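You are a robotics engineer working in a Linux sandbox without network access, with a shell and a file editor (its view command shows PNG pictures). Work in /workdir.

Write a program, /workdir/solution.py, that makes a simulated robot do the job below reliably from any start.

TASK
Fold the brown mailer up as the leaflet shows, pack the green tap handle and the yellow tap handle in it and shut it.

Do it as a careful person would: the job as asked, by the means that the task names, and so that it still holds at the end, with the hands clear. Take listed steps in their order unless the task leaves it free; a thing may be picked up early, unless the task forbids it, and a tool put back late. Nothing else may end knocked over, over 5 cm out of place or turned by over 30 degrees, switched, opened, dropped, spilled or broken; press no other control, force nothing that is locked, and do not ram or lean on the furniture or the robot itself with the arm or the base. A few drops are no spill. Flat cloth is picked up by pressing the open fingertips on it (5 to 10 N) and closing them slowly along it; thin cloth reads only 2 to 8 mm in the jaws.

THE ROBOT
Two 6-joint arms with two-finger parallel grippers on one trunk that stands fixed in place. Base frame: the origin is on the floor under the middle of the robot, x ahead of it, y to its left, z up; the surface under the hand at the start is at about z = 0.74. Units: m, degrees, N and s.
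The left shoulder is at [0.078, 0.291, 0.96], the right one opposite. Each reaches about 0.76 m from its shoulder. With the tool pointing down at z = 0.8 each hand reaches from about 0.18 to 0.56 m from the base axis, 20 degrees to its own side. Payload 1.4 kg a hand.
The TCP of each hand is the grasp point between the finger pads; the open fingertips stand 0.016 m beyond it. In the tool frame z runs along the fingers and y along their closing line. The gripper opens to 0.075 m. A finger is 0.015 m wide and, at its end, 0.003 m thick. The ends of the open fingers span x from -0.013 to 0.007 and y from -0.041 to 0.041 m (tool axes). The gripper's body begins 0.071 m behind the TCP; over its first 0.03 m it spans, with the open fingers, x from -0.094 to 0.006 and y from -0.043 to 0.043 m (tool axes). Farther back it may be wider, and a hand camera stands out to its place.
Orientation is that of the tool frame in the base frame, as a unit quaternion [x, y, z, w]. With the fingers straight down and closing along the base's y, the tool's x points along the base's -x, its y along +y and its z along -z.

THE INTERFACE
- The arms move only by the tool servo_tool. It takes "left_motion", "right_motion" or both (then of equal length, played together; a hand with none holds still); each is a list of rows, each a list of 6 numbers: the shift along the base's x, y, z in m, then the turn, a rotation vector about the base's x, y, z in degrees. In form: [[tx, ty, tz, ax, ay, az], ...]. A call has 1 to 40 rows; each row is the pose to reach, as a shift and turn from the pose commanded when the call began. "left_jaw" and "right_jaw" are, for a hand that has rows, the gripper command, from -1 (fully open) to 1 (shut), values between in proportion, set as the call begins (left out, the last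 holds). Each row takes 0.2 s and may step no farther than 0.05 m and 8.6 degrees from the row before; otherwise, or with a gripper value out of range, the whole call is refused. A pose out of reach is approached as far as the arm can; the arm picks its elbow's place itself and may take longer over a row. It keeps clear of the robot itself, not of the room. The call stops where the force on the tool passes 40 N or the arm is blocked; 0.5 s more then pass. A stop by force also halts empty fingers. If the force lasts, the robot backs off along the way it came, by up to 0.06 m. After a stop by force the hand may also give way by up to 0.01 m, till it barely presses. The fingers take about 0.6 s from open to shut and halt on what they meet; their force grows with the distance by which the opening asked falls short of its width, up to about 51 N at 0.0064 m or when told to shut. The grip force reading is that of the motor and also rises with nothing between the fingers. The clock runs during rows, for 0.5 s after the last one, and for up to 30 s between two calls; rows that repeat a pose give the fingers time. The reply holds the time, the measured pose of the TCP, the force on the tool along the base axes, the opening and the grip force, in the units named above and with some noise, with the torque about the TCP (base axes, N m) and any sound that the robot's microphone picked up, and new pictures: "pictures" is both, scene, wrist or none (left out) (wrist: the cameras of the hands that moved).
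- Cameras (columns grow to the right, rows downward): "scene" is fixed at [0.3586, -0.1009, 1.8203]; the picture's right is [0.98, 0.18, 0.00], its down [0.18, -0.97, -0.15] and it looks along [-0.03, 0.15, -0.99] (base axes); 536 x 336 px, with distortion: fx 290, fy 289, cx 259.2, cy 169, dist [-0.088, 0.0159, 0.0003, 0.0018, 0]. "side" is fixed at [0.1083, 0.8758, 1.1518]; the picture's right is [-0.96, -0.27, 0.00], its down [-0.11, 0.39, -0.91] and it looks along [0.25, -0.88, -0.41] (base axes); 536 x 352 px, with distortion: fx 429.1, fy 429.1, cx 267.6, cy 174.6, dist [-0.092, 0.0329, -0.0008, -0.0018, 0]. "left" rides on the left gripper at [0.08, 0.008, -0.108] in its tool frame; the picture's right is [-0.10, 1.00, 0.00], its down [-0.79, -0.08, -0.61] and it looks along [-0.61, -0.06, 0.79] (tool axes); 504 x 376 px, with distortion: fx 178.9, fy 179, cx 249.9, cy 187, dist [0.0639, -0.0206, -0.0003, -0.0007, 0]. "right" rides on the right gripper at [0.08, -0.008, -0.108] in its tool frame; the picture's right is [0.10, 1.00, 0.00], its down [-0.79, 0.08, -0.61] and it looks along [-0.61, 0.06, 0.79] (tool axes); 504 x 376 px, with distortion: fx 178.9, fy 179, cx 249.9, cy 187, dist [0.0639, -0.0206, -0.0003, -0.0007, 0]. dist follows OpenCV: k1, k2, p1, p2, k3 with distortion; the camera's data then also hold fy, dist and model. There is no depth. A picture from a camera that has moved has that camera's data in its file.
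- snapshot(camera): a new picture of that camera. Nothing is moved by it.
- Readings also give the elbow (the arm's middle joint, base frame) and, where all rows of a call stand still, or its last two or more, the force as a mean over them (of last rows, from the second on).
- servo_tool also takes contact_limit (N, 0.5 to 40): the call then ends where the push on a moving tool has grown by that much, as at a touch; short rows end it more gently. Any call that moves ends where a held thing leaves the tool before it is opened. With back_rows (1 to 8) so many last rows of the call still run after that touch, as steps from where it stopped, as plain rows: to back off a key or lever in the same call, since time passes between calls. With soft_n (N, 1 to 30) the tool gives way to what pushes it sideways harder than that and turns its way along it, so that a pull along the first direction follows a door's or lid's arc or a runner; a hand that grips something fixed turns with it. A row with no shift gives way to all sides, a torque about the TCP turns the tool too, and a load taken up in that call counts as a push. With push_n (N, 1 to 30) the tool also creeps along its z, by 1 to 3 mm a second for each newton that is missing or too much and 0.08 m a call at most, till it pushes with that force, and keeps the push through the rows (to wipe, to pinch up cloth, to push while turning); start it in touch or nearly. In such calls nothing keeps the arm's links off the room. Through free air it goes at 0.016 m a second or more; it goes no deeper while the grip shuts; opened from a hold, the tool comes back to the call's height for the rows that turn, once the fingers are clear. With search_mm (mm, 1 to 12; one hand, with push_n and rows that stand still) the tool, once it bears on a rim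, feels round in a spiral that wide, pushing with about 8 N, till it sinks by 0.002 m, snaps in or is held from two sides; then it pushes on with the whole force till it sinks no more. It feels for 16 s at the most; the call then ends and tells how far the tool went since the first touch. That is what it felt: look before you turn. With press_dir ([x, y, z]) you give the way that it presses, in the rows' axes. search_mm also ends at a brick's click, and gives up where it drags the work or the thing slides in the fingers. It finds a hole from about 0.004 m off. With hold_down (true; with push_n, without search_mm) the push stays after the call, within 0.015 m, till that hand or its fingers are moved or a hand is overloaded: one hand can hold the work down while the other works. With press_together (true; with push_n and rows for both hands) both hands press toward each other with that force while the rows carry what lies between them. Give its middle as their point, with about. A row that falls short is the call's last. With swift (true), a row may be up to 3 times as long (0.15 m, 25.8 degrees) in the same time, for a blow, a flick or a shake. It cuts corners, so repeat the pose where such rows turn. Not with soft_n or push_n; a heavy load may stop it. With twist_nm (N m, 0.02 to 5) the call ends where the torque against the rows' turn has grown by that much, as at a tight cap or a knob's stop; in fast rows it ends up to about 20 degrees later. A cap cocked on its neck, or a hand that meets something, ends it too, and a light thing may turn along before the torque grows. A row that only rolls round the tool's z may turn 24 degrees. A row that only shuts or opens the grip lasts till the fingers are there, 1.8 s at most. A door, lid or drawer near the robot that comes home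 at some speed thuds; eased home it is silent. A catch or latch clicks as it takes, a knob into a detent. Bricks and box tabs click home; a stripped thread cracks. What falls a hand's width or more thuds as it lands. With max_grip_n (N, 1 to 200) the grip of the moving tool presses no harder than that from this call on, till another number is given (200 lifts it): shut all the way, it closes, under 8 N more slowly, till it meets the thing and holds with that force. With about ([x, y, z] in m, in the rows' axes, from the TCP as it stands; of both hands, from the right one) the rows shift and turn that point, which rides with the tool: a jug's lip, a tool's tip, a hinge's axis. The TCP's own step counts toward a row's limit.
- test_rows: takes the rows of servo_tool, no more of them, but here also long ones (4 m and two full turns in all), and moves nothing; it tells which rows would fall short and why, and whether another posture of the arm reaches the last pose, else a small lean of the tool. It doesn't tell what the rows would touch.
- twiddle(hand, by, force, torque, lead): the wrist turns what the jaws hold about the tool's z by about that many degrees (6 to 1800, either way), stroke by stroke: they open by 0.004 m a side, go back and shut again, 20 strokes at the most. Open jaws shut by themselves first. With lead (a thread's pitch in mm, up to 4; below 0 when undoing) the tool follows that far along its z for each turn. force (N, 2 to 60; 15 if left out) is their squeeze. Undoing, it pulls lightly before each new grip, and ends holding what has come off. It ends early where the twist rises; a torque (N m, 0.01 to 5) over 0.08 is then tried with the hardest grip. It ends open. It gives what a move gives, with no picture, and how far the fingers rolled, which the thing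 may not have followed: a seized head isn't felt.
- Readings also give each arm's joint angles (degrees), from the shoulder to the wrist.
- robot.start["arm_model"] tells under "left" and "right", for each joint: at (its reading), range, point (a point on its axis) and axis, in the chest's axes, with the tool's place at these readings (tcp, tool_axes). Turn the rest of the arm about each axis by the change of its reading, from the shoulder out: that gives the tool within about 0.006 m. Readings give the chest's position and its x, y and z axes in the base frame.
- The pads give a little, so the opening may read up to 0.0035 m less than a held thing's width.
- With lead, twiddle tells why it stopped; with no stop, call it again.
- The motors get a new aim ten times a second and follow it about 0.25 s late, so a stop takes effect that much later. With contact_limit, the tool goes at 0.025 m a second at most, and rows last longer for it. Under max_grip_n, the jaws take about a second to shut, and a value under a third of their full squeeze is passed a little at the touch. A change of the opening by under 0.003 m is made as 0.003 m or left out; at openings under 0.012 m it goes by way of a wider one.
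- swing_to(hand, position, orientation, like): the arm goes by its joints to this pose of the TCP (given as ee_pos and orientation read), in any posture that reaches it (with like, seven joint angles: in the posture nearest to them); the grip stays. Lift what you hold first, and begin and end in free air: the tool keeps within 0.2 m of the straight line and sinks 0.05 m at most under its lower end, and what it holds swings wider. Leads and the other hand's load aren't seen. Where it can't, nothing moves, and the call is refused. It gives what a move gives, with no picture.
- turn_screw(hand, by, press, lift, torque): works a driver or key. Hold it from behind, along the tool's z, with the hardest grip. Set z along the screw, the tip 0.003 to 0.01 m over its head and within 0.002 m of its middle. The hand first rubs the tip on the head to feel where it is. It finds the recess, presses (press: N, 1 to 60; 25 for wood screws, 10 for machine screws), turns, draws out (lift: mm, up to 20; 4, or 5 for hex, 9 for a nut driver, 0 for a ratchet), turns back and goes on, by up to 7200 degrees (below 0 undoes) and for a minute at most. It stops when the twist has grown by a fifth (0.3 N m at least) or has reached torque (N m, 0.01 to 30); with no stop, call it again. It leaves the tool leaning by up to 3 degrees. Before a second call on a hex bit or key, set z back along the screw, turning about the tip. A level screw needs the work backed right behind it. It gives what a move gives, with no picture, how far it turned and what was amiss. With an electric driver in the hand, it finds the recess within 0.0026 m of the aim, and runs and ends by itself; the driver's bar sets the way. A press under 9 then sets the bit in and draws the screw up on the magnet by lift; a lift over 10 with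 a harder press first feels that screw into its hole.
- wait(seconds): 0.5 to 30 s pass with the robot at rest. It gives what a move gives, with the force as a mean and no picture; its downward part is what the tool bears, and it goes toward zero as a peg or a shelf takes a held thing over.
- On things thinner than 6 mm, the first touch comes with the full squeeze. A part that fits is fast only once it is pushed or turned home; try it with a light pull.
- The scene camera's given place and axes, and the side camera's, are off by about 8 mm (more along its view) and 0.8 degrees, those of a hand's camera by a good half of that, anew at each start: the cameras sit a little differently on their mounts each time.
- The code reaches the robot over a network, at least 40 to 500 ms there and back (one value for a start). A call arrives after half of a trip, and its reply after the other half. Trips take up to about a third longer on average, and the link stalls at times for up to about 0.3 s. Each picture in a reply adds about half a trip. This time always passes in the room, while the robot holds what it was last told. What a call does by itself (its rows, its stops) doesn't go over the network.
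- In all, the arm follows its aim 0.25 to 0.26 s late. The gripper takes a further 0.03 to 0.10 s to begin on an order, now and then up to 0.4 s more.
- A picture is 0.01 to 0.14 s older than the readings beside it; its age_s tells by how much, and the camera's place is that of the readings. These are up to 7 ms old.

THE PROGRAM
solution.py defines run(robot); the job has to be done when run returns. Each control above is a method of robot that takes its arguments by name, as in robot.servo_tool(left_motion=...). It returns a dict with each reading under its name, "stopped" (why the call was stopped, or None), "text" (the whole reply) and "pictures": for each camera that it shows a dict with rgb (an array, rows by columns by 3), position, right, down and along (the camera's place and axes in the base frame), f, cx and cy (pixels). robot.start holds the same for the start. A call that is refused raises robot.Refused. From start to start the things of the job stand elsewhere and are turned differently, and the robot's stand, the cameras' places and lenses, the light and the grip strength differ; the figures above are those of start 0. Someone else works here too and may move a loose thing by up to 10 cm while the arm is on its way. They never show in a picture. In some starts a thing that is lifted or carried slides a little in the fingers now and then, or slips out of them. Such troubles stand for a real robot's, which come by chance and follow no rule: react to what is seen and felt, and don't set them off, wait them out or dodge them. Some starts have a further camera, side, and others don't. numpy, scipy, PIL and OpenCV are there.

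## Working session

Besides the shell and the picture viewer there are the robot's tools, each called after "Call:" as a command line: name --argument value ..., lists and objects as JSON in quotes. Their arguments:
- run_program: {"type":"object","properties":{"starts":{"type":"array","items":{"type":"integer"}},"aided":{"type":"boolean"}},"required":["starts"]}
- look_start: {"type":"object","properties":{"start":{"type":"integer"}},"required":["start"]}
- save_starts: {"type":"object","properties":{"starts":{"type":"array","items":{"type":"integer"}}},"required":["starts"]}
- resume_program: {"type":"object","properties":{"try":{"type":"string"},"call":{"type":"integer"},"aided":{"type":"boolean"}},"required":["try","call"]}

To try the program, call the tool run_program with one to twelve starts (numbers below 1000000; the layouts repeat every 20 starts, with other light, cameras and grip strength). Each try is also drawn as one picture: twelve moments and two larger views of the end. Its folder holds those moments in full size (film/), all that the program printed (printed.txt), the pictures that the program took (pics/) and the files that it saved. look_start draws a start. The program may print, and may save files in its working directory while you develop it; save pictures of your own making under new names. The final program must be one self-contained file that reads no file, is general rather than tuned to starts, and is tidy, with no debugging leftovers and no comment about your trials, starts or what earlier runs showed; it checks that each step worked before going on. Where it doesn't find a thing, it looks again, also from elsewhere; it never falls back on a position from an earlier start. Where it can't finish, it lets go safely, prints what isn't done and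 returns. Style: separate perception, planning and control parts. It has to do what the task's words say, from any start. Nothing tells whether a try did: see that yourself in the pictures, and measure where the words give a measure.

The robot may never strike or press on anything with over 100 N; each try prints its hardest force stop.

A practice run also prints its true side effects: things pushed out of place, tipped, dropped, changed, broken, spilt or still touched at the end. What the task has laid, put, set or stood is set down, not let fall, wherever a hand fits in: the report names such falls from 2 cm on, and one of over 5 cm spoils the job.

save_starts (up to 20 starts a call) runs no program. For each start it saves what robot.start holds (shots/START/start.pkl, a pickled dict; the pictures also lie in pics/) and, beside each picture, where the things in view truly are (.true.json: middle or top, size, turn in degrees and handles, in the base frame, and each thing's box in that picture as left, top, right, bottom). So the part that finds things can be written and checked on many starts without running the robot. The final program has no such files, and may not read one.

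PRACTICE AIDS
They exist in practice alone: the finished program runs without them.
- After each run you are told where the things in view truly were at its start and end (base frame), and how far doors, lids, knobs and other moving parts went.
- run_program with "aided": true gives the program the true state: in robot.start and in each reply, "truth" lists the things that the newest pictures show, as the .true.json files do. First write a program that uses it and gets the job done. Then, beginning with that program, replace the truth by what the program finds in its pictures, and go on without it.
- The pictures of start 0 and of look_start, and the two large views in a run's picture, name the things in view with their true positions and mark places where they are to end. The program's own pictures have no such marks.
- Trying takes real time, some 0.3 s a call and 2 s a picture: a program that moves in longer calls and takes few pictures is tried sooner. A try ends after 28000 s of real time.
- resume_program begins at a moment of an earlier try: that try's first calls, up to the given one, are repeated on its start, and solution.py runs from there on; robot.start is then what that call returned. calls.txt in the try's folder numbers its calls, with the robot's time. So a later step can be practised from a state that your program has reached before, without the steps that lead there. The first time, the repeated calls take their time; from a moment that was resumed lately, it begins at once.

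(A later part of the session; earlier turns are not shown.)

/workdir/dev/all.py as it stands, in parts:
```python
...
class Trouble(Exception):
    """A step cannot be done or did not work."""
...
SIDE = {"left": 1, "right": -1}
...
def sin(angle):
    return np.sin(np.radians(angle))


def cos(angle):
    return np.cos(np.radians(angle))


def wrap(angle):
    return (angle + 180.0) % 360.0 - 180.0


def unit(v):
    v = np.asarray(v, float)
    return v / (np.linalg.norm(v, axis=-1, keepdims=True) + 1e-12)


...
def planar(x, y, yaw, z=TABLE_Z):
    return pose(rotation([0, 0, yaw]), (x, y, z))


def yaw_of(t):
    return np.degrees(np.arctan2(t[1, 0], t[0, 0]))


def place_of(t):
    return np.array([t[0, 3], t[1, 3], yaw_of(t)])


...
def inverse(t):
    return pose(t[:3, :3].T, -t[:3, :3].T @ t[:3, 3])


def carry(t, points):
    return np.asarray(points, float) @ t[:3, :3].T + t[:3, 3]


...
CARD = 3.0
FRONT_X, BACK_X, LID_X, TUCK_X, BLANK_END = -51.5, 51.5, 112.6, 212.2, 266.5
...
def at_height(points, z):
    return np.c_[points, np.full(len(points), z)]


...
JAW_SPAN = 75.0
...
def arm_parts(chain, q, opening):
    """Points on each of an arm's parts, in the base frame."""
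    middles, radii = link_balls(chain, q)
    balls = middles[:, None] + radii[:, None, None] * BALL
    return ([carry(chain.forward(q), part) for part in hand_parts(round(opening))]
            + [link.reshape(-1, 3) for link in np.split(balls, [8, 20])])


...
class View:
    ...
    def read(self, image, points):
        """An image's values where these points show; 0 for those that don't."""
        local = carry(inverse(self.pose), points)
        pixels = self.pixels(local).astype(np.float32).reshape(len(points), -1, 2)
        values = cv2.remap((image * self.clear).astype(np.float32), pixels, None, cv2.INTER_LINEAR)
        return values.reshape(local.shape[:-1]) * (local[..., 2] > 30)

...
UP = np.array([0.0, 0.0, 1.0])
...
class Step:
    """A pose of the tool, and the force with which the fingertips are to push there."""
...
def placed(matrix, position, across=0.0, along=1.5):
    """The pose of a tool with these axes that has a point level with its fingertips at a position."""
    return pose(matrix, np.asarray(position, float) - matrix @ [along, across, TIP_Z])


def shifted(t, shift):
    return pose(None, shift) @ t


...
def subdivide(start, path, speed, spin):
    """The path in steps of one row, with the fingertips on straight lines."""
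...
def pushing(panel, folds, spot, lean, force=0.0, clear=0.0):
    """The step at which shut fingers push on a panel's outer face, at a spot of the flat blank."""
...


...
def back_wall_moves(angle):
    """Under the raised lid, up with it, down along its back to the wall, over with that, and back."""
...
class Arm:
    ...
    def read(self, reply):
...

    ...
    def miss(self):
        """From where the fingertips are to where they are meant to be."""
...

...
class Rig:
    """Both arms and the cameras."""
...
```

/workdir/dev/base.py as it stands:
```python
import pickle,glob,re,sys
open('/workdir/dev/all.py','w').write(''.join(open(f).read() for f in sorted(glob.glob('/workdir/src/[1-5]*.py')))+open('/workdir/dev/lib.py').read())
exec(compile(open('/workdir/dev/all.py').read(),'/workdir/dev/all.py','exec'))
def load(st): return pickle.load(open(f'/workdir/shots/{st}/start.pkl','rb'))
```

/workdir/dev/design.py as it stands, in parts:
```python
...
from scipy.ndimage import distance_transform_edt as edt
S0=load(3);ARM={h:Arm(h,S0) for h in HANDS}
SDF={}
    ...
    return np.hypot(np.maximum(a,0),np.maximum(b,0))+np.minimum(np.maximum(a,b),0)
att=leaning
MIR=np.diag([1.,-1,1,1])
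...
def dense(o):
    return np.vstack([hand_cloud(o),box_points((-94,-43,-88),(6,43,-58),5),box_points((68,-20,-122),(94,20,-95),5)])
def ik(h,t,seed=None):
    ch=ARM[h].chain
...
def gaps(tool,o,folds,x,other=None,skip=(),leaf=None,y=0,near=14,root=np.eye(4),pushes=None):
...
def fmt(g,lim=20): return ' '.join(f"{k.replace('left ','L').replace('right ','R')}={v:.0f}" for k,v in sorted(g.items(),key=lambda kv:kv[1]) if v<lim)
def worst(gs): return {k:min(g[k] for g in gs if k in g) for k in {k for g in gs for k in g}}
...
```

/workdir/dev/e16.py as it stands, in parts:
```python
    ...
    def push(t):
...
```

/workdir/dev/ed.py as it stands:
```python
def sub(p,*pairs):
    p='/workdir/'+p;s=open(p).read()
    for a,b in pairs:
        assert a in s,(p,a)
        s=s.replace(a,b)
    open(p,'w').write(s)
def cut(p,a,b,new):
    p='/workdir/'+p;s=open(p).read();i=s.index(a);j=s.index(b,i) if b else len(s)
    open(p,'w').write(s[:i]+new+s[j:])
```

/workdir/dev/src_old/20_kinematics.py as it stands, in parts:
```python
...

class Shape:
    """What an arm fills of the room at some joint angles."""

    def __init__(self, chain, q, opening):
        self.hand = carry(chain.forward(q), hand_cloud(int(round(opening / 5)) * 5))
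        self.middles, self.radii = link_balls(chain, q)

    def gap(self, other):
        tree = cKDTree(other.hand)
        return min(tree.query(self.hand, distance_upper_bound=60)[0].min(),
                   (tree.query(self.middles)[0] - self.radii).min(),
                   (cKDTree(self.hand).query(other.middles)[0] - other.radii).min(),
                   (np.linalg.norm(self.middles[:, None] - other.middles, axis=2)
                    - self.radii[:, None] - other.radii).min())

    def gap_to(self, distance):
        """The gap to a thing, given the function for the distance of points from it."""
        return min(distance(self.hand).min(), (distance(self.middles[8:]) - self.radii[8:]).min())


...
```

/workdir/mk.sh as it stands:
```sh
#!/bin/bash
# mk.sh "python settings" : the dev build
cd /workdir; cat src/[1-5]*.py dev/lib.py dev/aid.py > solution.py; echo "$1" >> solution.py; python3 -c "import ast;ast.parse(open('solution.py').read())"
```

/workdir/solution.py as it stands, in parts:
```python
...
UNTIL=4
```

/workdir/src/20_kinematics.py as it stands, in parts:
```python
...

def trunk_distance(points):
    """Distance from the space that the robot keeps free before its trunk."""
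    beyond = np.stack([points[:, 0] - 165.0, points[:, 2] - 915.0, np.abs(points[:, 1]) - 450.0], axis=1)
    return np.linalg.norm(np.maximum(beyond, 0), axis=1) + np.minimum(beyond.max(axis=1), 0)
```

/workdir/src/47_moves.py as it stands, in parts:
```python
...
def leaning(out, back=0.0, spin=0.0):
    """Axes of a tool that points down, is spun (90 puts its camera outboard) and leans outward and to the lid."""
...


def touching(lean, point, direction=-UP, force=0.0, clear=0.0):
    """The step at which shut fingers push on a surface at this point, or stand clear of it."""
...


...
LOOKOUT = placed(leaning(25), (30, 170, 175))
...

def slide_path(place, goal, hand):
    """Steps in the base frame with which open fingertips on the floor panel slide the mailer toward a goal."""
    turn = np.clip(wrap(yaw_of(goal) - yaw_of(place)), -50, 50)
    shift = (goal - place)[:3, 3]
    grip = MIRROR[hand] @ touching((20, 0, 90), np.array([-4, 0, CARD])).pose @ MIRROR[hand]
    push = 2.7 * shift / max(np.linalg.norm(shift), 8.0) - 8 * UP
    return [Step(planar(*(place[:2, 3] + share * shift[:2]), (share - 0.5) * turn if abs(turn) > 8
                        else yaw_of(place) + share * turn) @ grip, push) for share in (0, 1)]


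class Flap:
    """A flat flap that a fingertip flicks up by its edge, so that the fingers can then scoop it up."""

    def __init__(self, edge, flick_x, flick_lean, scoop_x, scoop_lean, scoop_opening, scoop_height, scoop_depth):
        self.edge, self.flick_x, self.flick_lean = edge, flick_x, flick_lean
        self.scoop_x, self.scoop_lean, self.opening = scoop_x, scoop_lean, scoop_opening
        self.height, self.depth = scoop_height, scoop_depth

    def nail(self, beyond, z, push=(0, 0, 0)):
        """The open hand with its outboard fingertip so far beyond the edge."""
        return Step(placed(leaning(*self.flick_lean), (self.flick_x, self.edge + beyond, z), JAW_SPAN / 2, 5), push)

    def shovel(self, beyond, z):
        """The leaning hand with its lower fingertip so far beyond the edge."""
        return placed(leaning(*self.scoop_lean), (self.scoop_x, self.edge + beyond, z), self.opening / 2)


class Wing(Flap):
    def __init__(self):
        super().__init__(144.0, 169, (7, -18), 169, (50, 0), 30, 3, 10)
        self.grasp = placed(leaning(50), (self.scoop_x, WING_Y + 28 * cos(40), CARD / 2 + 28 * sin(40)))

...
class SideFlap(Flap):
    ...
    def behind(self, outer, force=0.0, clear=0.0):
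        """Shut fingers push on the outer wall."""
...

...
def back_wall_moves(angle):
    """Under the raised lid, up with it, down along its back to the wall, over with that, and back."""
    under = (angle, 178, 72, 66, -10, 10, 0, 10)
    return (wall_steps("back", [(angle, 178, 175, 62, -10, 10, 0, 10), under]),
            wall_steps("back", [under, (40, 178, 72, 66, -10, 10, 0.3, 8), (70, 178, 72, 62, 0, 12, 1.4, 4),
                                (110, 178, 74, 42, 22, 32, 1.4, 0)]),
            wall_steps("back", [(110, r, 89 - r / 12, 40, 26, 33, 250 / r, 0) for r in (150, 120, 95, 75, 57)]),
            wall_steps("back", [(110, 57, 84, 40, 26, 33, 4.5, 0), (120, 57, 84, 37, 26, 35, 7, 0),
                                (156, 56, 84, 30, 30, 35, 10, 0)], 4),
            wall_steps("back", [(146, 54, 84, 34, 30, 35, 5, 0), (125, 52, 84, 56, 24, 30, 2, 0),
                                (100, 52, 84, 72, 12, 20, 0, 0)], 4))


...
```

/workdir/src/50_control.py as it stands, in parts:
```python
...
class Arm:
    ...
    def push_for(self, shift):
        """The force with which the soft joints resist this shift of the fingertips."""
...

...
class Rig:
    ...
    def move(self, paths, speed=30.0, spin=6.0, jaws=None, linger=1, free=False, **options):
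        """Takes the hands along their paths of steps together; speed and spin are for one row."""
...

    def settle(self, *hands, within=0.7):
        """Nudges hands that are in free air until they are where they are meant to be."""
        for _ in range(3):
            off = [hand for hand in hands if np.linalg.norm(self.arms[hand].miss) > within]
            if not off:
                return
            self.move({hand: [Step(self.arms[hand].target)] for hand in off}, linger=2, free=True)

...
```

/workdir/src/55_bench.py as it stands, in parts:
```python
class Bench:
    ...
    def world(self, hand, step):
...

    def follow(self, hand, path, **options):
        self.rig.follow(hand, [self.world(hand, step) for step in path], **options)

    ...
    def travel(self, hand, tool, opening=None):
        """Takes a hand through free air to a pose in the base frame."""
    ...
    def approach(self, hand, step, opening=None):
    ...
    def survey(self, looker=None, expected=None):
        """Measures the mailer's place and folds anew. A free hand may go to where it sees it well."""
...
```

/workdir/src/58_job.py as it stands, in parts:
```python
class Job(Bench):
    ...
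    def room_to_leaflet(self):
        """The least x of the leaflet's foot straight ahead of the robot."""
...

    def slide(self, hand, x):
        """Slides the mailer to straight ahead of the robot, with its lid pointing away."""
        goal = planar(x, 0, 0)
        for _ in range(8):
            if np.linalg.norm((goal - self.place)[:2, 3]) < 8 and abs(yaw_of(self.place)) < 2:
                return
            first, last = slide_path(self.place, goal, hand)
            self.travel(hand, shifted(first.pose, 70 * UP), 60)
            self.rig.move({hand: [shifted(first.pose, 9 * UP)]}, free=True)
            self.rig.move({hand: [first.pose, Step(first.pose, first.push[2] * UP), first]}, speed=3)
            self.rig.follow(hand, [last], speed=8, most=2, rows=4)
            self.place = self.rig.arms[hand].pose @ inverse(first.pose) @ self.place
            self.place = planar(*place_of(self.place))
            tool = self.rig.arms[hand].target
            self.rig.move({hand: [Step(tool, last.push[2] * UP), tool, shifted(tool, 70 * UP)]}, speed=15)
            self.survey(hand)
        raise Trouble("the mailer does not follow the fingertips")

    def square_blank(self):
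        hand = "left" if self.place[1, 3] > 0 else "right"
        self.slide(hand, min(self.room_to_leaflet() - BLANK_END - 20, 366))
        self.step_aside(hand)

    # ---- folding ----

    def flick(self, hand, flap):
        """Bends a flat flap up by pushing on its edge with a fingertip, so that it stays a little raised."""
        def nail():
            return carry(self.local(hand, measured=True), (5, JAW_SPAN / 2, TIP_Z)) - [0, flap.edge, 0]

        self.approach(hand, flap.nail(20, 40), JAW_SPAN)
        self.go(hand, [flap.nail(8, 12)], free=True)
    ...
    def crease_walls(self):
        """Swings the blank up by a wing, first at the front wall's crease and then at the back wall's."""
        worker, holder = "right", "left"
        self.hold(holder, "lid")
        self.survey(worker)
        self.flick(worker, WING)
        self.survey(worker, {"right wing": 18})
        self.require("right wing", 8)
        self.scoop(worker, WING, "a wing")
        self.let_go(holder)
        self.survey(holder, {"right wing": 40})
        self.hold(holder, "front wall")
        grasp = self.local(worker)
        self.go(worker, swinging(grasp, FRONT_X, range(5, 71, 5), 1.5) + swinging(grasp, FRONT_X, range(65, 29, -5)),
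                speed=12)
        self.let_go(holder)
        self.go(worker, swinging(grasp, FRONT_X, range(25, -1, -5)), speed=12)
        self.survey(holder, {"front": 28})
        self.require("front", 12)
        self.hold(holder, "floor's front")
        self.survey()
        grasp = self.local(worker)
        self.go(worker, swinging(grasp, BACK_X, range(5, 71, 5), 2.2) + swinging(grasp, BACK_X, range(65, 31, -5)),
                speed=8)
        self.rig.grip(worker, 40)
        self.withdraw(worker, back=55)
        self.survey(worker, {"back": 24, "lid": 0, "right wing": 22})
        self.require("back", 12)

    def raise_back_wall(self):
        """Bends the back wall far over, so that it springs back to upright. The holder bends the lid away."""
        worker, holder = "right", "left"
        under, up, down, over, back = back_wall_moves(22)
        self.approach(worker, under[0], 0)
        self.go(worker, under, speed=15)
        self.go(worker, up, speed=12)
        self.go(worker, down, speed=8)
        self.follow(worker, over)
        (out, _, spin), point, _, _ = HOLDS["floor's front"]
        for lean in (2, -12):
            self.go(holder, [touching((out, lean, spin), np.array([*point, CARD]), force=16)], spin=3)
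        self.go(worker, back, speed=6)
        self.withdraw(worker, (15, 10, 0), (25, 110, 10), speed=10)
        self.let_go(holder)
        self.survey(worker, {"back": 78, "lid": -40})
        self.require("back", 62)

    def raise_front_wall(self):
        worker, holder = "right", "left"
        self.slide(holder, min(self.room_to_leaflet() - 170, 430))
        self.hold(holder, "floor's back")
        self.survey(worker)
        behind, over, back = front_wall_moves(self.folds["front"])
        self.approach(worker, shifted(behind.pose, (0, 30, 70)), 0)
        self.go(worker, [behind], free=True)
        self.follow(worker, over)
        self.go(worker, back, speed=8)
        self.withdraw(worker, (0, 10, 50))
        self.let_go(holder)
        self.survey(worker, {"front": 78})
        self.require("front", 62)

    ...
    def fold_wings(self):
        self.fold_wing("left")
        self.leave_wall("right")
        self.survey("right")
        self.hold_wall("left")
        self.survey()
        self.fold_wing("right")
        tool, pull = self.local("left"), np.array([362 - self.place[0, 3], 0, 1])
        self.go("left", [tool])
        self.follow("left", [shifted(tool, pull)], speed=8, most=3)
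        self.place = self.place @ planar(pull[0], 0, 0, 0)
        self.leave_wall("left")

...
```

```bash
cd /workdir/dev; python3 - <<'E'
from ed import *
cut('src/47_moves.py','def slide_path','class Flap','''def sliding(place, goal):
    """Steps in the base frame for both hands, which press on the card far apart and slide it toward a goal."""
    start, change = place_of(place), place_of(goal) - place_of(place)
    change[2] = np.clip(wrap(change[2]), -50, 50)
    shares = np.linspace(0, 1, int((np.linalg.norm(change[:2]) + 1.5 * abs(change[2])) / 7) + 3)
    paths = {}
    for hand, side in SIDE.items():
        points = np.array([carry(planar(*(start[:2] + share * change[:2]), (share - 0.5) * change[2]),
                                 (0, 86 * side, CARD)) for share in shares])
        lean = (25 * side, -np.clip((start[0] - 300) / 8, 0, 25), 70 * side)
        ways = np.gradient(points, axis=0)
        paths[hand] = [Step(touching(lean, point).pose, 2.7 * way / max(np.linalg.norm(way), 2.0) - 8 * UP)
                       for point, way in zip(points, ways)]
    return paths, planar(*(start + change))


''')
cut('src/58_job.py','    def slide(','    # ---- folding','''    def slide(self, x):
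        """Slides the mailer to straight ahead of the robot, with its lid pointing away."""
        goal = planar(x, 0, 0)
        for _ in range(8):
            if np.linalg.norm((goal - self.place)[:2, 3]) < 8 and abs(yaw_of(self.place)) < 2.5:
                return
            paths, end = sliding(self.place, goal)
            for hand, path in paths.items():
                self.travel(hand, shifted(path[0].pose, 70 * UP), 0)
            self.rig.move({hand: [shifted(path[0].pose, 9 * UP)] for hand, path in paths.items()}, free=True)
            self.rig.move({hand: [path[0].pose, Step(path[0].pose, path[0].push * UP), path[0]]
                           for hand, path in paths.items()}, speed=3)
            self.rig.follow({hand: path[1:] for hand, path in paths.items()}, speed=15, most=3, rows=4)
            self.rig.move({hand: [Step(path[-1].pose, path[-1].push * UP), path[-1].pose,
                                  shifted(path[-1].pose, 70 * UP)] for hand, path in paths.items()}, speed=15)
            self.place = end
            self.approach("left", LOOKOUT, JAW_SPAN)
            self.survey("right")
        raise Trouble("the mailer does not follow the fingertips")

    def square_blank(self):
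        self.slide(min(self.room_to_leaflet() - BLANK_END - 20, 350))

''')
sub('src/58_job.py',('self.slide(holder, min(','self.slide(min('))
cut('src/50_control.py','    def follow(','    def settle(','''    def follow(self, paths, speed=5.0, most=8.0, rows=2):
        """Takes hands along paths against a load, pushing harder, up to a limit, wherever they fall behind."""
        steps = {hand: subdivide(Step(self.arms[hand].target, self.arms[hand].push), path, speed, 6.0)
                 for hand, path in paths.items()}
        extra = {hand: np.zeros(3) for hand in paths}
        for first in range(0, max(map(len, steps.values())), rows):
            self.move({hand: [Step(step.pose, step.push + extra[hand]) for step in own[first:first + rows]]
                       for hand, own in steps.items() if first < len(own)})
            for hand in paths:
                extra[hand] += 0.8 * self.arms[hand].push_for(self.arms[hand].miss)
                extra[hand] *= min(1.0, most / (np.linalg.norm(extra[hand]) + 1e-9))

''')
sub('src/55_bench.py',('self.rig.follow(hand, [self.world(hand, step) for step in path], **options)','self.rig.follow({hand: [self.world(hand, step) for step in path]}, **options)'))
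E
python3 dry.py 0,3,9,16,15; cd ..; ./mk.sh ""
```

```text
0 4 crease_walls/survey/approach:1641 {'trunk': 3}
0 6 raise_front_wall:1678 {'trunk': 2}
0 6 raise_front_wall:1679 {'trunk': 4}
0 13 shut_lid/approach:1836 {'leaf': 19}
0 13 shut_lid:1837 {'leaf': 20}
0 13 shut_lid/withdraw:1853 {'leaf': 20}
3 5 TROUBLE the right arm cannot reach a pose that it needs ['raise_back_wall:1666', 'withdraw:1400', 'go:1391', 'move:19', 'trace:1227']
9 5 TROUBLE the right arm cannot reach a pose that it needs ['raise_back_wall:1666', 'withdraw:1400', 'go:1391', 'move:19', 'trace:1227']
16 4 crease_walls/scoop:1632 {'leaf': 13}
16 4 crease_walls:1640 {'leaf': 19}
16 5 raise_back_wall/approach:1657 {'leaf': 5}
16 5 raise_back_wall:1658 {'leaf': 5}
16 5 raise_back_wall:1659 {'leaf': 8}
16 5 raise_back_wall/withdraw:1666 {'joint': 3}
16 12 fold_wings/fold_wing:1825 {'leaf': 19}
15 5 raise_back_wall:1658 {'leaf': 7}
15 5 raise_back_wall:1659 {'leaf': 7}
15 6 raise_front_wall:1678 {'trunk': 4}
```

```bash
cd /workdir/dev; cat > d11.py <<'E'
from design import *
for X in (295,320,350):
    print('X',X)
    for n,path in zip(('under','up','down','over','back'),back_wall_moves(22)):
        for i in (0,len(path)//2,-1):
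            t=path[i].pose;q=ik('left',planar(X,0,0)@t);P=np.vstack(arm_parts(ARM['left'].chain,q,0));d=(X+290-P[:,0])*cos(25)+(P[:,2]-740)*sin(25);k=d.argmin()
            if X!=320: print(n,i,np.round(q).astype(int),'leaf %.0f'%d[k],np.round(carry(inverse(planar(X,0,0)@t),P[k])))
    for s in((15,10,0),(25,110,10),(10,110,40),(0,110,60)):
        print(s,ik('left',planar(X,0,0)@shifted(t,s)))
E
sed -i 's/^att=leaning/att=leaning/; s/hand_cloud(o),box/hand_cloud(o),box/' design.py; python3 d11.py
```

```text
X 295
under 0 [-4 59 75 36 28 -8] leaf 13 [-94.  43. -58.]
under 1 [ 7 58 85  5 28 17] leaf 10 [-94.  43. -58.]
under -1 [ 7 58 85  5 28 17] leaf 10 [-94.  43. -58.]
up 0 [ 7 58 85  5 28 17] leaf 10 [-94.  43. -58.]
up 10 [10 34 97 28 29 10] leaf 122 [-94.  43. -58.]
up -1 [ 21  25 100  62  43 -14] leaf 199 [-143.   40. -160.]
down 0 [ 21  33  95  65  44 -18] leaf 166 [-143.   44. -162.]
down 2 [ 19  42  93  60  44 -20] leaf 126 [-142.   47. -162.]
down -1 [ 18  48  90  57  44 -21] leaf 99 [-141.   48. -162.]
over 0 [ 18  48  90  57  44 -21] leaf 99 [-141.   48. -162.]
over 7 [ 22  47  94  55  49 -20] leaf 114 [-142.   46. -163.]
over -1 [ 24  50  94  55  51 -18] leaf 113 [-143.   43. -164.]
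back 0 [ 22  50  93  56  48 -21] leaf 107 [-142.   47. -164.]
back 7 [ 13  49 101  44  29 -24] leaf 99 [-139.   53. -162.]
back -1 [  9  49 110  25  17 -13] leaf 98 [-142.   40. -160.]
(15, 10, 0) [  6.78  51.54 103.14  34.1   17.21 -19.73]
(25, 110, 10) [ -8.31  61.23  84.74  79.02  24.43 -58.21]
(10, 110, 40) [ -8.65  54.37  90.76  80.38  24.66 -58.78]
(0, 110, 60) [ -8.89  49.92  94.16  81.79  24.84 -59.18]
X 320
(15, 10, 0) [  6.36  55.42  94.44  40.27  17.28 -21.13]
(25, 110, 10) [ -7.81  65.53  75.03  83.63  24.07 -57.33]
(10, 110, 40) [ -8.1   58.5   81.77  84.39  24.28 -57.85]
(0, 110, 60) [ -8.31  54.02  85.53  85.44  24.43 -58.21]
X 350
under 0 [-4 74 45 51 28 -8] leaf 13 [-94.  43. -58.]
under 1 [ 7 70 60 19 28 16] leaf 10 [-94.  43. -58.]
under -1 [ 7 70 60 19 28 16] leaf 10 [-94.  43. -58.]
up 0 [ 7 70 60 19 28 16] leaf 10 [-94.  43. -58.]
up 10 [ 9 46 77 39 29  8] leaf 121 [-143.   11. -151.]
up -1 [ 19  37  81  72  43 -18] leaf 197 [-142.   44. -160.]
down 0 [ 18  45  75  76  44 -21] leaf 165 [-141.   48. -162.]
down 2 [ 17  53  71  72  45 -23] leaf 125 [-140.   50. -162.]
down -1 [ 16  60  67  70  45 -24] leaf 98 [-140.   52. -162.]
over 0 [ 16  60  67  70  45 -24] leaf 98 [-140.   52. -162.]
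over 7 [ 19  58  73  67  49 -23] leaf 112 [-140.   50. -163.]
over -1 [ 21  60  73  67  52 -21] leaf 112 [-142.   47. -164.]
back 0 [ 19  61  71  69  49 -24] leaf 106 [-140.   51. -164.]
back 7 [ 11  59  81  58  29 -28] leaf 98 [-137.   57. -162.]
back -1 [  7  57  90  39  17 -17] leaf 97 [-141.   45. -160.]
(15, 10, 0) [  5.91  60.67  82.92  47.93  17.37 -22.59]
(25, 110, 10) [ -7.28  71.91  61.02  90.39  23.7  -56.38]
(10, 110, 40) [ -7.53  64.35  69.28  90.12  23.88 -56.84]
(0, 110, 60) [ -7.71  59.69  73.74  90.61  24.01 -57.17]
```

```bash
cd /workdir/dev; cat > d11.py <<'E'
from design import *
for b in (20,26):
  for lean in((66,-10,10),(66,-18,10),(66,-18,20),(64,-22,16),(62,-24,12),(60,-20,22)):
    for r in (178,170):
        gs=[gaps(pushing('back',{'back':22},(BACK_X+r,v),lean,0,10).pose,0,{'back':b,'left wing':22,'front':28},300,leaf=590,near=6) for v in (175,140,110,72)]
        print(b,lean,r,fmt(worst(gs),40))
E
python3 d11.py; grep -h -E "^(released|slid|r100|out|lid free|b146)" ../runs/04[0-1]*/printed.txt | cut -c1-200
```

```text
released | B=28 F=29 Lbe=1 Lo=1 Rw=26 M=[371.0, 44.0, 741.0],-1.0,t0 | l[2, -3, 4]/21 r[-2, 0, 0]/1
slid | B=111 F=29 lid=2 Lbe=1 Lo=1 Rw=26 M=[372.0, 44.0, 741.0],-1.0,t0 | l[2, -2, 4]/19 r[4, -1, 3]F[-4, 0, -2]/4
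b146 | B=137 F=29 lid=-26 Rbe=-5 Rw=26 M=[372.0, 44.0, 741.0],-1.0,t0 | l[2, -2, 4]/20 r[-4, 1, -4]F[-5, -1, -5]/13
lid free | B=142 F=29 lid=-48 Lbe=-18 Rbe=-18 Rw=26 M=[375.0, 44.0, 741.0],-4.0,t0 | l[-7, 5, 3]/12 r[3, 2, 0]F[-5, -1, -5]/8
r100 | B=95 F=29 lid=-37 Lbe=-6 Rbe=-6 Rw=26 M=[375.0, 44.0, 741.0],-4.0,t0 | l[-7, 5, 3]/12 r[-1, 0, 3]/3
out | B=79 F=29 lid=-37 Lbe=-6 Rbe=-6 Rw=26 M=[375.0, 44.0, 741.0],-4.0,t0 | l[-7, 5, 3]/12 r[-2, 0, -3]/1
released | B=27 F=28 Lo=1 Rw=28 M=[370.0, 44.0, 741.0],0.0,t0 | l[2, -3, 4]/21 r[-1, 0, 1]/2
slid | B=112 F=28 lid=1 Lo=1 Rw=28 M=[371.0, 44.0, 741.0],0.0,t0 | l[1, -2, 4]/18 r[4, -3, 7]F[-4, 0, -2]/9
b146 | B=142 F=28 lid=-30 tuck=-6 Rbe=-15 Rw=28 M=[371.0, 44.0, 741.0],0.0,t0 | l[1, -2, 4]/21 r[-4, 0, -6]F[-4, -1, -8]/15
lid free | B=147 F=28 lid=-52 Lbe=-29 Rbe=-29 Rw=28 M=[371.0, 44.0, 741.0],-1.0,t0 | l[0, 2, 3]/15 r[1, 1, -2]F[-4, -1, -8]/10
r100 | B=146 F=28 lid=-50 Lbe=-27 Rbe=-27 Rw=28 M=[371.0, 44.0, 741.0],-1.0,t0 | l[-1, 2, 3]/11 r[0, 0, 2]/1
out | B=144 F=28 lid=-49 Lbe=-23 Rbe=-23 Rw=28 M=[371.0, 44.0, 741.0],-1.0,t0 | l[-1, 2, 3]/10 r[-2, 1, 0]/2Traceback (most recent call last):
  File "/workdir/dev/d11.py", line 5, in <module>
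    gs=[gaps(pushing('back',{'back':22},(BACK_X+r,v),lean,0,10).pose,0,{'back':b,'left wing':22,'front':28},300,leaf=590,near=6) for v in (175,140,110,72)]
        ~~~~^^^^^^^^^^^^^^^^^^^^^^^^^^^^^^^^^^^^^^^^^^^^^^^^^^^^^^^^^^^^^^^^^^^^^^^^^^^^^^^^^^^^^^^^^^^^^^^^^^^^^^^^^^^^^^^^^^^^
  File "/workdir/dev/design.py", line 41, in gaps
    sh=Shape(ARM['left'].chain,q,o);g['joint']=ARM['left'].chain.margin(q);g['trunk']=sh.gap_to(trunk_distance)
       ^^^^^
NameError: name 'Shape' is not defined
```

```bash
cd /workdir/dev; python3 - <<'E'
s=open('src_old/20_kinematics.py').read();sh=s[s.index('class Shape'):s.index('def trunk_distance')]
d=open('design.py').read().replace("S0=load(3)",sh+"S0=load(3)");open('design.py','w').write(d)
E
sed -i "s/for b in (20,26)/for b in (27,)/; s/'back':22},(BACK/'back':25},(BACK/; s/'left wing':22/'left wing':27/" d11.py; python3 d11.py
```

```text
27 (66, -10, 10) 178 tuck=3 leaf=13 lid=14 Lwing=21 joint=22
27 (66, -10, 10) 170 tuck=3 lid=6 Lwing=13 leaf=18 joint=22
27 (66, -18, 10) 178 tuck=3 lid=11 Lwing=18 joint=22 leaf=29
27 (66, -18, 10) 170 tuck=3 lid=3 Lwing=10 joint=22 leaf=34
27 (66, -18, 20) 178 tuck=2 lid=10 Lwing=16 joint=22 leaf=36 table=40
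27 (66, -18, 20) 170 tuck=2 lid=2 Lwing=8 joint=22 table=36
27 (64, -22, 16) 178 tuck=2 lid=9 Lwing=15 joint=24
27 (64, -22, 16) 170 lid=1 tuck=1 Lwing=7 joint=24 table=38
27 (62, -24, 12) 178 tuck=1 lid=8 Lwing=15 joint=26
27 (62, -24, 12) 170 lid=0 tuck=1 Lwing=7 joint=26
27 (60, -20, 22) 178 tuck=-1 lid=9 Lwing=15 joint=28
27 (60, -20, 22) 170 tuck=-1 lid=2 Lwing=8 joint=28
```

```bash
cd /workdir/dev; python3 - <<'E'
from ed import *
sub('src/47_moves.py',('under = (angle, 178, 72, 66, -10, 10, 0, 10)','under = (angle, 178, 72, 66, -18, 16, 0, 10)'),('(angle, 178, 175, 62, -10, 10, 0, 10)','(angle, 178, 175, 62, -18, 16, 0, 10)'),('(40, 178, 72, 66, -10, 10, 0.3, 8)','(40, 178, 72, 66, -12, 12, 0.3, 8)'),
('169, (50, 0), 30','169, (50, -8), 30'),('placed(leaning(50), (self.scoop_x','placed(leaning(50, -8), (self.scoop_x'))
sub('src/58_job.py',('back_wall_moves(22)','back_wall_moves(np.clip(self.folds["back"] + 0.65 * self.folds["lid"] - 2, 18, 30))'),('(15, 10, 0), (25, 110, 10), speed=10','(15, 10, 0), (22, 80, 10), speed=10'),('{"back": 24, "lid": 0, "right wing": 22}','{"back": 27, "lid": 0, "right wing": 27}'))
E
python3 dry.py 0,3,9,16,15; cd ..; ./mk.sh ""
```

```text
0 4 TROUBLE the right arm cannot reach a pose that it needs ['crease_walls:1637', 'go:1391', 'move:19', 'trace:1227']
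3 4 TROUBLE the right arm cannot reach a pose that it needs ['crease_walls:1646', 'go:1391', 'move:19', 'trace:1227']
9 4 TROUBLE the right arm cannot reach a pose that it needs ['crease_walls:1646', 'go:1391', 'move:19', 'trace:1227']
16 4 TROUBLE the right arm cannot reach a pose that it needs ['crease_walls:1646', 'go:1391', 'move:19', 'trace:1227']
16 4 crease_walls:1637 {'joint': 3}
15 4 TROUBLE the right arm cannot reach a pose that it needs ['crease_walls:1646', 'go:1391', 'move:19', 'trace:1227']
15 4 crease_walls:1637 {'joint': 1}
```

```bash
cd /workdir/dev; python3 - <<'E'
from ed import *
sub('src/47_moves.py',('169, (50, -8), 30','169, (50, 0), 30'),('placed(leaning(50, -8), (self.scoop_x','placed(leaning(50), (self.scoop_x'))
sub('src/58_job.py',('self.slide(min(self.room_to_leaflet() - BLANK_END - 20, 350))','self.slide(np.clip(self.room_to_leaflet() - BLANK_END - 30, 300, 350))'))
E
python3 dry.py 0,3,9,16,15; cd ..; ./mk.sh ""
```

```text
0 4 crease_walls/survey/approach:1641 {'trunk': -3}
0 4 crease_walls/hold:1643 {'trunk': 3}
0 6 raise_front_wall:1678 {'trunk': 2}
0 6 raise_front_wall:1679 {'trunk': 4}
0 13 shut_lid/approach:1836 {'leaf': 19}
0 13 shut_lid:1837 {'leaf': 20}
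0 13 shut_lid/withdraw:1853 {'leaf': 20}
16 12 fold_wings/fold_wing:1825 {'leaf': 19}
15 4 crease_walls/survey/approach:1641 {'trunk': -3}
15 4 crease_walls/hold:1643 {'trunk': 3}
15 6 raise_front_wall:1678 {'trunk': 4}
```

Call:
run_program --starts '[2]' --aided true

```text
start 2: the program ran to its end; ended at 352 s after 187 calls; force stops 0; side effects: none; picture: runs/063_start2/film.png
truly, at the start (base frame, m): brown mailer middle [0.292, 0.077, 0.741], turned -116.0 degrees; green tap handle middle [0.539, 0.387, 0.749], turned -50.0 degrees; brown mailer inside top [0.295, 0.075, 0.743], turned -116.0 degrees; yellow tap handle middle [0.473, -0.218, 0.749], turned -41.0 degrees; brown mailer left inner wall middle [0.378, 0.258, 0.741], turned to -0.0 degrees (shut 90.0, open 0.0); brown mailer right inner wall middle [0.205, -0.104, 0.741], turned to -0.0 degrees (shut 90.0, open 0.0); brown mailer left front ear middle [0.272, 0.222, 0.741], turned to -0.0 degrees (shut 90.0, open 0.0); brown mailer left wall top middle [0.364, 0.228, 0.741], turned to -0.0 degrees (shut 90.0, open 0.0); brown mailer right lid wing middle [0.389, -0.096, 0.741], turned to 0.0 degrees (shut 90.0, open 0.0); brown mailer right wall top middle [0.219, -0.074, 0.741], turned to -0.0 degrees (shut 90.0, open 0.0); brown mailer right back ear middle [0.311, -0.068, 0.741], turned to 0.0 degrees (shut 90.0, open 0.0); brown mailer left outer wall middle [0.35, 0.198, 0.741], turned to -0.0 degrees (shut 90.0, open 0.0)
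truly, at the end (base frame, m): brown mailer middle [0.295, -0.001, 0.742], turned -97.0 degrees; green tap handle middle [0.396, 0.411, 0.749], turned -1.0 degrees; brown mailer inside top [0.299, -0.001, 0.743], turned -97.0 degrees; yellow tap handle middle [0.389, -0.416, 0.749], turned -1.0 degrees; brown mailer left wall top middle [0.315, 0.166, 0.742], turned to 0.0 degrees (shut 90.0, open 0.0); brown mailer left inner wall middle [0.319, 0.199, 0.742], turned to 0.0 degrees (shut 90.0, open 0.0); brown mailer left outer wall middle [0.311, 0.132, 0.742], turned to 0.0 degrees (shut 90.0, open 0.0); brown mailer right wall top middle [0.274, -0.167, 0.742], turned to -0.0 degrees (shut 90.0, open 0.0); brown mailer right back ear middle [0.36, -0.132, 0.742], turned to 0.1 degrees (shut 90.0, open 0.0); brown mailer right inner wall middle [0.27, -0.2, 0.742], turned to -0.0 degrees (shut 90.0, open 0.0); brown mailer right outer wall middle [0.278, -0.134, 0.742], turned to 0.0 degrees (shut 90.0, open 0.0); brown mailer left back ear middle [0.39, 0.111, 0.742], turned to 0.0 degrees (shut 90.0, open 0.0); brown mailer left front ear middle [0.23, 0.131, 0.742], turned to 0.0 degrees (shut 90.0, open 0.0); brown mailer right lid wing middle [0.442, -0.134, 0.742], turned to 0.1 degrees (shut 90.0, open 0.0); brown mailer right front ear middle [0.2, -0.112, 0.742], turned to 0.0 degrees (shut 90.0, open 0.0); brown mailer left lid wing middle [0.47, 0.093, 0.742], turned to 0.1 degrees (shut 90.0, open 0.0)
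truly, parts that move: brown mailer left inner wall turns from 90 (shut) to 0 (open) degrees: -0 at the start, -0 to -0 on the way, 0 at the end; brown mailer right inner wall turns from 90 (shut) to 0 (open) degrees: -0 at the start, -0 to -0 on the way, -0 at the end; brown mailer left front ear turns from 90 (shut) to 0 (open) degrees: -0 at the start, -0 to -0 on the way, 0 at the end; brown mailer left wall top turns from 90 (shut) to 0 (open) degrees: -0 at the start, -0 to -0 on the way, 0 at the end; brown mailer right lid wing turns from 90 (shut) to 0 (open) degrees: 0 at the start, 0 to 0.1 on the way, 0.1 at the end; brown mailer right wall top turns from 90 (shut) to 0 (open) degrees: -0 at the start, -0 to -0 on the way, -0 at the end; brown mailer right back ear turns from 90 (shut) to 0 (open) degrees: 0 at the start, 0 to 0.1 on the way, 0.1 at the end; brown mailer left outer wall turns from 90 (shut) to 0 (open) degrees: -0 at the start, -0 to -0 on the way, 0 at the end
== 0 find the things call 0 t 0
== 1 calibrate the arms call 3 t 5
cal: place off [5.99 2.08 1.32] leaflet [603.6  -22.9    0.84]
== 2 lay the handles aside call 48 t 82
2 green [537.0, 392.0, -46.0] off [-1.0, -2.7, 2.4]
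3 green [542.0, 393.0, -49.0] off [3.9, -1.6, -0.1]
  pinch the green handle 35.6
4 green [398.0, 415.0, 0.0] off [4.2, -0.6, -0.3]
5 yellow [482.0, -212.0, -40.0] off [-3.3, 0.2, -0.3]
6 yellow [482.0, -217.0, -40.0] off [-3.3, -5.1, -0.3]
  pinch the yellow handle 35.6
7 yellow [401.0, -416.0, -1.0] off [-5.6, -4.7, -1.6]
== 3 square the blank up call 90 t 142
8 slide c105 [300.4, 16.1, -10.7] d[-5, 16, -11] 
9 slide c117 [301.7, 3.2, -6.7] d[-4, 3, -7] 
10 slide c128 [301.7, 3.2, -6.7] d[-4, 3, -7] 
11 slide c139 [301.8, 2.2, -6.7] d[-4, 2, -7] 
12 slide c150 [301.8, 2.2, -6.7] d[-4, 2, -7] 
13 slide c161 [301.8, 2.2, -5.7] d[-4, 2, -6] 
14 slide c172 [302.8, 1.2, -5.7] d[-3, 1, -6] 
15 slide c183 [302.8, 1.2, -5.7] d[-3, 1, -6] 
TROUBLE the mailer does not follow the fingertips ['square_blank:1595', 'slide:1592']
```

```bash
cd /workdir/dev; python3 - <<'E'
from ed import *
sub('src/58_job.py',('self.rig.follow({hand: path[1:] for hand, path in paths.items()}, speed=15, most=3, rows=4)','self.rig.follow({hand: path[1:] + path[-1:] * 8 for hand, path in paths.items()}, speed=15, most=5, rows=3)'))
E
cd ..; cat > /tmp/x.py <<'E'
RESUME=('063_start2',3);UNTIL=4
_m=Rig.move
def move(s,paths,*a,**k):
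    _m(s,paths,*a,**k)
    if len(paths)==2 and s.arms['left'].push[2]<-5: print('   ',[(a.miss.round().tolist(),a.push.round(1).tolist()) for a in s.arms.values()])
Rig.move=move
E
./mk.sh "$(cat /tmp/x.py)"
```

```text
(no output)
```

Call:
resume_program --try "063_start2" --call 90 --aided true

```text
start 2: the program ran to its end; ended at 242 s after 48 calls; force stops 0; side effects: none; picture: runs/064_start2/film.png
truly, at the start (base frame, m): brown mailer middle [0.292, 0.077, 0.741], turned -116.0 degrees; green tap handle middle [0.539, 0.387, 0.749], turned -50.0 degrees; brown mailer inside top [0.295, 0.075, 0.743], turned -116.0 degrees; yellow tap handle middle [0.473, -0.218, 0.749], turned -41.0 degrees; brown mailer left inner wall middle [0.378, 0.258, 0.741], turned to -0.0 degrees (shut 90.0, open 0.0); brown mailer right inner wall middle [0.205, -0.104, 0.741], turned to -0.0 degrees (shut 90.0, open 0.0); brown mailer left front ear middle [0.272, 0.222, 0.741], turned to -0.0 degrees (shut 90.0, open 0.0); brown mailer left wall top middle [0.364, 0.228, 0.741], turned to -0.0 degrees (shut 90.0, open 0.0); brown mailer right lid wing middle [0.389, -0.096, 0.741], turned to 0.0 degrees (shut 90.0, open 0.0); brown mailer right wall top middle [0.219, -0.074, 0.741], turned to -0.0 degrees (shut 90.0, open 0.0); brown mailer right back ear middle [0.311, -0.068, 0.741], turned to 0.0 degrees (shut 90.0, open 0.0); brown mailer left outer wall middle [0.35, 0.198, 0.741], turned to -0.0 degrees (shut 90.0, open 0.0)
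truly, at the end (base frame, m): brown mailer middle [0.298, -0.001, 0.742], turned -93.0 degrees; green tap handle middle [0.396, 0.411, 0.749], turned -1.0 degrees; brown mailer inside top [0.302, -0.001, 0.743], turned -93.0 degrees; yellow tap handle middle [0.389, -0.416, 0.749], turned -1.0 degrees; brown mailer left wall top middle [0.307, 0.167, 0.742], turned to -0.0 degrees (shut 90.0, open 0.0); brown mailer left inner wall middle [0.309, 0.199, 0.742], turned to -0.0 degrees (shut 90.0, open 0.0); brown mailer left outer wall middle [0.305, 0.133, 0.742], turned to 0.0 degrees (shut 90.0, open 0.0); brown mailer right wall top middle [0.288, -0.169, 0.742], turned to 0.0 degrees (shut 90.0, open 0.0); brown mailer right inner wall middle [0.287, -0.202, 0.742], turned to -0.0 degrees (shut 90.0, open 0.0); brown mailer right outer wall middle [0.29, -0.135, 0.742], turned to 0.0 degrees (shut 90.0, open 0.0); brown mailer right back ear middle [0.371, -0.128, 0.742], turned to 0.1 degrees (shut 90.0, open 0.0); brown mailer left back ear middle [0.385, 0.117, 0.742], turned to 0.1 degrees (shut 90.0, open 0.0); brown mailer left front ear middle [0.224, 0.126, 0.742], turned to 0.0 degrees (shut 90.0, open 0.0); brown mailer right front ear middle [0.211, -0.119, 0.742], turned to 0.0 degrees (shut 90.0, open 0.0); brown mailer right lid wing middle [0.454, -0.124, 0.742], turned to 0.0 degrees (shut 90.0, open 0.0); brown mailer left lid wing middle [0.466, 0.104, 0.742], turned to 0.0 degrees (shut 90.0, open 0.0)
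truly, parts that move: brown mailer left inner wall turns from 90 (shut) to 0 (open) degrees: -0 at the start, -0 to -0 on the way, -0 at the end; brown mailer right inner wall turns from 90 (shut) to 0 (open) degrees: -0 at the start, -0 to -0 on the way, -0 at the end; brown mailer left front ear turns from 90 (shut) to 0 (open) degrees: -0 at the start, -0 to -0 on the way, 0 at the end; brown mailer left wall top turns from 90 (shut) to 0 (open) degrees: -0 at the start, -0 to -0 on the way, -0 at the end; brown mailer right lid wing turns from 90 (shut) to 0 (open) degrees: 0 at the start, 0 to 0 on the way, 0 at the end; brown mailer right wall top turns from 90 (shut) to 0 (open) degrees: -0 at the start, -0 to -0 on the way, 0 at the end; brown mailer right back ear turns from 90 (shut) to 0 (open) degrees: 0 at the start, 0 to 0.1 on the way, 0.1 at the end; brown mailer left outer wall turns from 90 (shut) to 0 (open) degrees: -0 at the start, -0 to -0 on the way, 0 at the end
== 3 square the blank up call 90 t 0
    [([3.0, -0.0, 2.0], [-1.0, -2.5, -8.0]), ([-0.0, 0.0, 2.0], [1.2, -2.4, -8.0])]
    [([-0.0, -5.0, 2.0], [-1.0, -2.5, -8.0]), ([4.0, -5.0, 2.0], [1.2, -2.4, -8.0])]
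    [([0.0, -1.0, 2.0], [-1.4, -3.8, -7.3]), ([2.0, -0.0, 2.0], [1.8, -4.5, -5.7])]
    [([4.0, 3.0, 1.0], [-1.6, -3.6, -6.1]), ([0.0, 2.0, 2.0], [2.1, -5.0, -4.6])]
8 slide c109 [305.4, 18.2, -12.7] d[0, 18, -13] 
    [([2.0, -0.0, 2.0], [-2.0, -1.8, -8.0]), ([-0.0, 5.0, 3.0], [1.9, -2.0, -8.0])]
    [([-6.0, -5.0, 2.0], [-2.0, -1.8, -8.0]), ([7.0, 2.0, 4.0], [1.9, -1.9, -8.0])]
    [([-3.0, -0.0, 2.0], [-3.3, -3.1, -6.7]), ([4.0, 5.0, 4.0], [2.6, -2.4, -6.0])]
9 slide c124 [307.7, 3.3, -2.7] d[2, 3, -3] 
    [([1.0, 0.0, 2.0], [-2.4, -1.2, -8.0]), ([-0.0, 2.0, 3.0], [0.7, -1.5, -8.0])]
    [([-5.0, -3.0, 2.0], [-2.4, -1.2, -8.0]), ([1.0, -0.0, 2.0], [0.7, -1.5, -8.0])]
    [([-4.0, -3.0, 2.0], [-3.6, -1.6, -6.4]), ([1.0, -0.0, 2.0], [0.6, -2.1, -6.2])]
10 slide c138 [305.8, 1.2, -1.7] d[0, 1, -2] 
END t 241.2
```

```bash
cd /workdir/dev; python3 - <<'E'
from ed import *
sub('src/58_job.py',('path[-1:] * 8 for hand, path in paths.items()}, speed=15, most=5, rows=3)','path[-1:] * 6 for hand, path in paths.items()}, speed=15,\n                            most=4, rows=3, gain=(0.8, 0.8, 0))'),
('self.follow("left", [shifted(tool, pull)], speed=8, most=3)','self.follow("left", [shifted(tool, pull)], speed=8, most=3)'))
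sub('src/50_control.py',('most=8.0, rows=2):','most=8.0, rows=2, gain=(0.8, 0.8, 0.8)):'),('extra[hand] += 0.8 * self.arms[hand].push_for(self.arms[hand].miss)','extra[hand] += gain * self.arms[hand].push_for(self.arms[hand].miss * np.sign(gain))'))
sub('src/47_moves.py',('2.7 * way / max(np.linalg.norm(way), 2.0) - 8 * UP','4 * way / max(np.linalg.norm(way), 2.0) - 11 * UP'))
E
cd ..; ./mk.sh "RESUME=('063_start2',3)"
```

```text
(no output)
```

Call:
resume_program --try "063_start2" --call 90 --aided true

```text
start 2: the program ran to its end; ended at 383 s after 111 calls; force stops 0; side effects: none; picture: runs/065_start2/film.png
truly, at the start (base frame, m): brown mailer middle [0.292, 0.077, 0.741], turned -116.0 degrees; green tap handle middle [0.539, 0.387, 0.749], turned -50.0 degrees; brown mailer inside top [0.295, 0.075, 0.743], turned -116.0 degrees; yellow tap handle middle [0.473, -0.218, 0.749], turned -41.0 degrees; brown mailer left inner wall middle [0.378, 0.258, 0.741], turned to -0.0 degrees (shut 90.0, open 0.0); brown mailer right inner wall middle [0.205, -0.104, 0.741], turned to -0.0 degrees (shut 90.0, open 0.0); brown mailer left front ear middle [0.272, 0.222, 0.741], turned to -0.0 degrees (shut 90.0, open 0.0); brown mailer left wall top middle [0.364, 0.228, 0.741], turned to -0.0 degrees (shut 90.0, open 0.0); brown mailer right lid wing middle [0.389, -0.096, 0.741], turned to 0.0 degrees (shut 90.0, open 0.0); brown mailer right wall top middle [0.219, -0.074, 0.741], turned to -0.0 degrees (shut 90.0, open 0.0); brown mailer right back ear middle [0.311, -0.068, 0.741], turned to 0.0 degrees (shut 90.0, open 0.0); brown mailer left outer wall middle [0.35, 0.198, 0.741], turned to -0.0 degrees (shut 90.0,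 open 0.0)
truly, at the end (base frame, m): brown mailer middle [0.299, -0.002, 0.741], turned -95.0 degrees; green tap handle middle [0.396, 0.411, 0.749], turned -1.0 degrees; brown mailer inside top [0.303, -0.002, 0.743], turned -95.0 degrees; yellow tap handle middle [0.389, -0.416, 0.749], turned -1.0 degrees; brown mailer left wall top middle [0.314, 0.165, 0.742], turned to -0.0 degrees (shut 90.0, open 0.0); brown mailer left inner wall middle [0.317, 0.198, 0.742], turned to -0.0 degrees (shut 90.0, open 0.0); brown mailer left outer wall middle [0.311, 0.132, 0.742], turned to 0.0 degrees (shut 90.0, open 0.0); brown mailer right wall top middle [0.284, -0.169, 0.742], turned to -0.0 degrees (shut 90.0, open 0.0); brown mailer right inner wall middle [0.281, -0.202, 0.742], turned to -0.0 degrees (shut 90.0, open 0.0); brown mailer right outer wall middle [0.287, -0.135, 0.742], turned to 0.0 degrees (shut 90.0, open 0.0); brown mailer right back ear middle [0.368, -0.131, 0.742], turned to 0.3 degrees (shut 90.0, open 0.0); brown mailer left back ear middle [0.39, 0.113, 0.742], turned to 0.0 degrees (shut 90.0, open 0.0); brown mailer left front ear middle [0.229, 0.127, 0.742], turned to 0.0 degrees (shut 90.0, open 0.0); brown mailer right front ear middle [0.208, -0.117, 0.742], turned to 0.0 degrees (shut 90.0, open 0.0); brown mailer right lid wing middle [0.45, -0.13, 0.742], turned to 0.3 degrees (shut 90.0, open 0.0); brown mailer left lid wing middle [0.471, 0.097, 0.742], turned to 0.1 degrees (shut 90.0, open 0.0)
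truly, parts that move: brown mailer left inner wall turns from 90 (shut) to 0 (open) degrees: -0 at the start, -0 to -0 on the way, -0 at the end; brown mailer right inner wall turns from 90 (shut) to 0 (open) degrees: -0 at the start, -0 to -0 on the way, -0 at the end; brown mailer left front ear turns from 90 (shut) to 0 (open) degrees: -0 at the start, -0 to -0 on the way, 0 at the end; brown mailer left wall top turns from 90 (shut) to 0 (open) degrees: -0 at the start, -0 to -0 on the way, -0 at the end; brown mailer right lid wing turns from 90 (shut) to 0 (open) degrees: 0 at the start, 0 to 0.3 on the way, 0.3 at the end; brown mailer right wall top turns from 90 (shut) to 0 (open) degrees: -0 at the start, -0 to -0 on the way, -0 at the end; brown mailer right back ear turns from 90 (shut) to 0 (open) degrees: 0 at the start, 0 to 0.4 on the way, 0.3 at the end; brown mailer left outer wall turns from 90 (shut) to 0 (open) degrees: -0 at the start, -0 to -0 on the way, 0 at the end
== 3 square the blank up call 90 t 0
8 slide c108 [300.4, 16.1, -12.7] d[-5, 16, -13] 
9 slide c123 [303.8, 2.2, -5.7] d[-2, 2, -6] 
10 slide c136 [305.8, 1.2, -4.7] d[0, 1, -5] 
11 slide c149 [306.8, 1.3, -3.7] d[1, 1, -4] 
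12 slide c162 [306.8, 0.3, -3.7] d[1, 0, -4] 
13 slide c175 [306.8, 0.3, -3.7] d[1, 0, -4] 
14 slide c188 [306.8, 0.3, -3.7] d[1, 0, -4] 
15 slide c201 [306.8, 0.3, -3.7] d[1, 0, -4] 
TROUBLE the mailer does not follow the fingertips ['square_blank:1596', 'slide:1593']
```

```bash
cd /workdir/dev; python3 - <<'E'
from ed import *
cut('src/47_moves.py','def sliding','class Flap','''# Pairs of spots far apart on the flat blank. The first pair stays flat when the back wall is raised.
SLIDE_SPOTS = np.array([[(8, 150), (8, -150)], [(200, 0), (-85, 0)], [(160, 115), (-80, -120)],
                        [(160, -115), (-80, 120)]], float)


def sliding(place, goal):
    """Steps in the base frame for both hands, which press on the card and slide it toward a goal; where it ends."""
    start, change = place_of(place), place_of(goal) - place_of(place)
    change[2] = np.clip(wrap(change[2]), -40, 40)
    shares = np.linspace(0, 1, int((np.linalg.norm(change[:2]) + 2.5 * abs(change[2])) / 7) + 3)
    tracks = np.array([[carry(planar(*(start + share * change)), at_height(spots, CARD)) for share in shares]
                       for spots in SLIDE_SPOTS])
    across = unit(tracks[:, :, 0] - tracks[:, :, 1])[..., 1].mean(axis=1)
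    best = np.abs(across).argmax()
    paths = {}
    for hand, side in SIDE.items():
        points = tracks[best, :, 0 if side * across[best] > 0 else 1]
        lean = (20 * side, -np.clip((points[:, 0].max() - 340) / 7, 0, 32), 70 * side)
        paths[hand] = [Step(touching(lean, point).pose, 3 * way / max(np.linalg.norm(way), 1.5) - 9 * UP)
                       for point, way in zip(points, np.gradient(points, axis=0))]
    return paths, planar(*(start + change))


''')
E
python3 dry.py 0,1,2,3,4,5,6,7,8,9,11,12,13,14,15,16,17,18,19 None 2 4; python3 dry.py 10 None 3 4; cd ..; ./mk.sh "RESUME=('063_start2',3)"
```

```text
7 3 square_blank/slide:1603 {'trunk': 4}
16 3 square_blank/slide:1603 {'trunk': 1}
10 3 TROUBLE an arm has no free way to where it has to go ['square_blank:1603', 'slide:1598', 'approach:1425', 'travel:1421', 'plan:860']
10 3 square_blank/slide:1603 {'trunk': -3}
```

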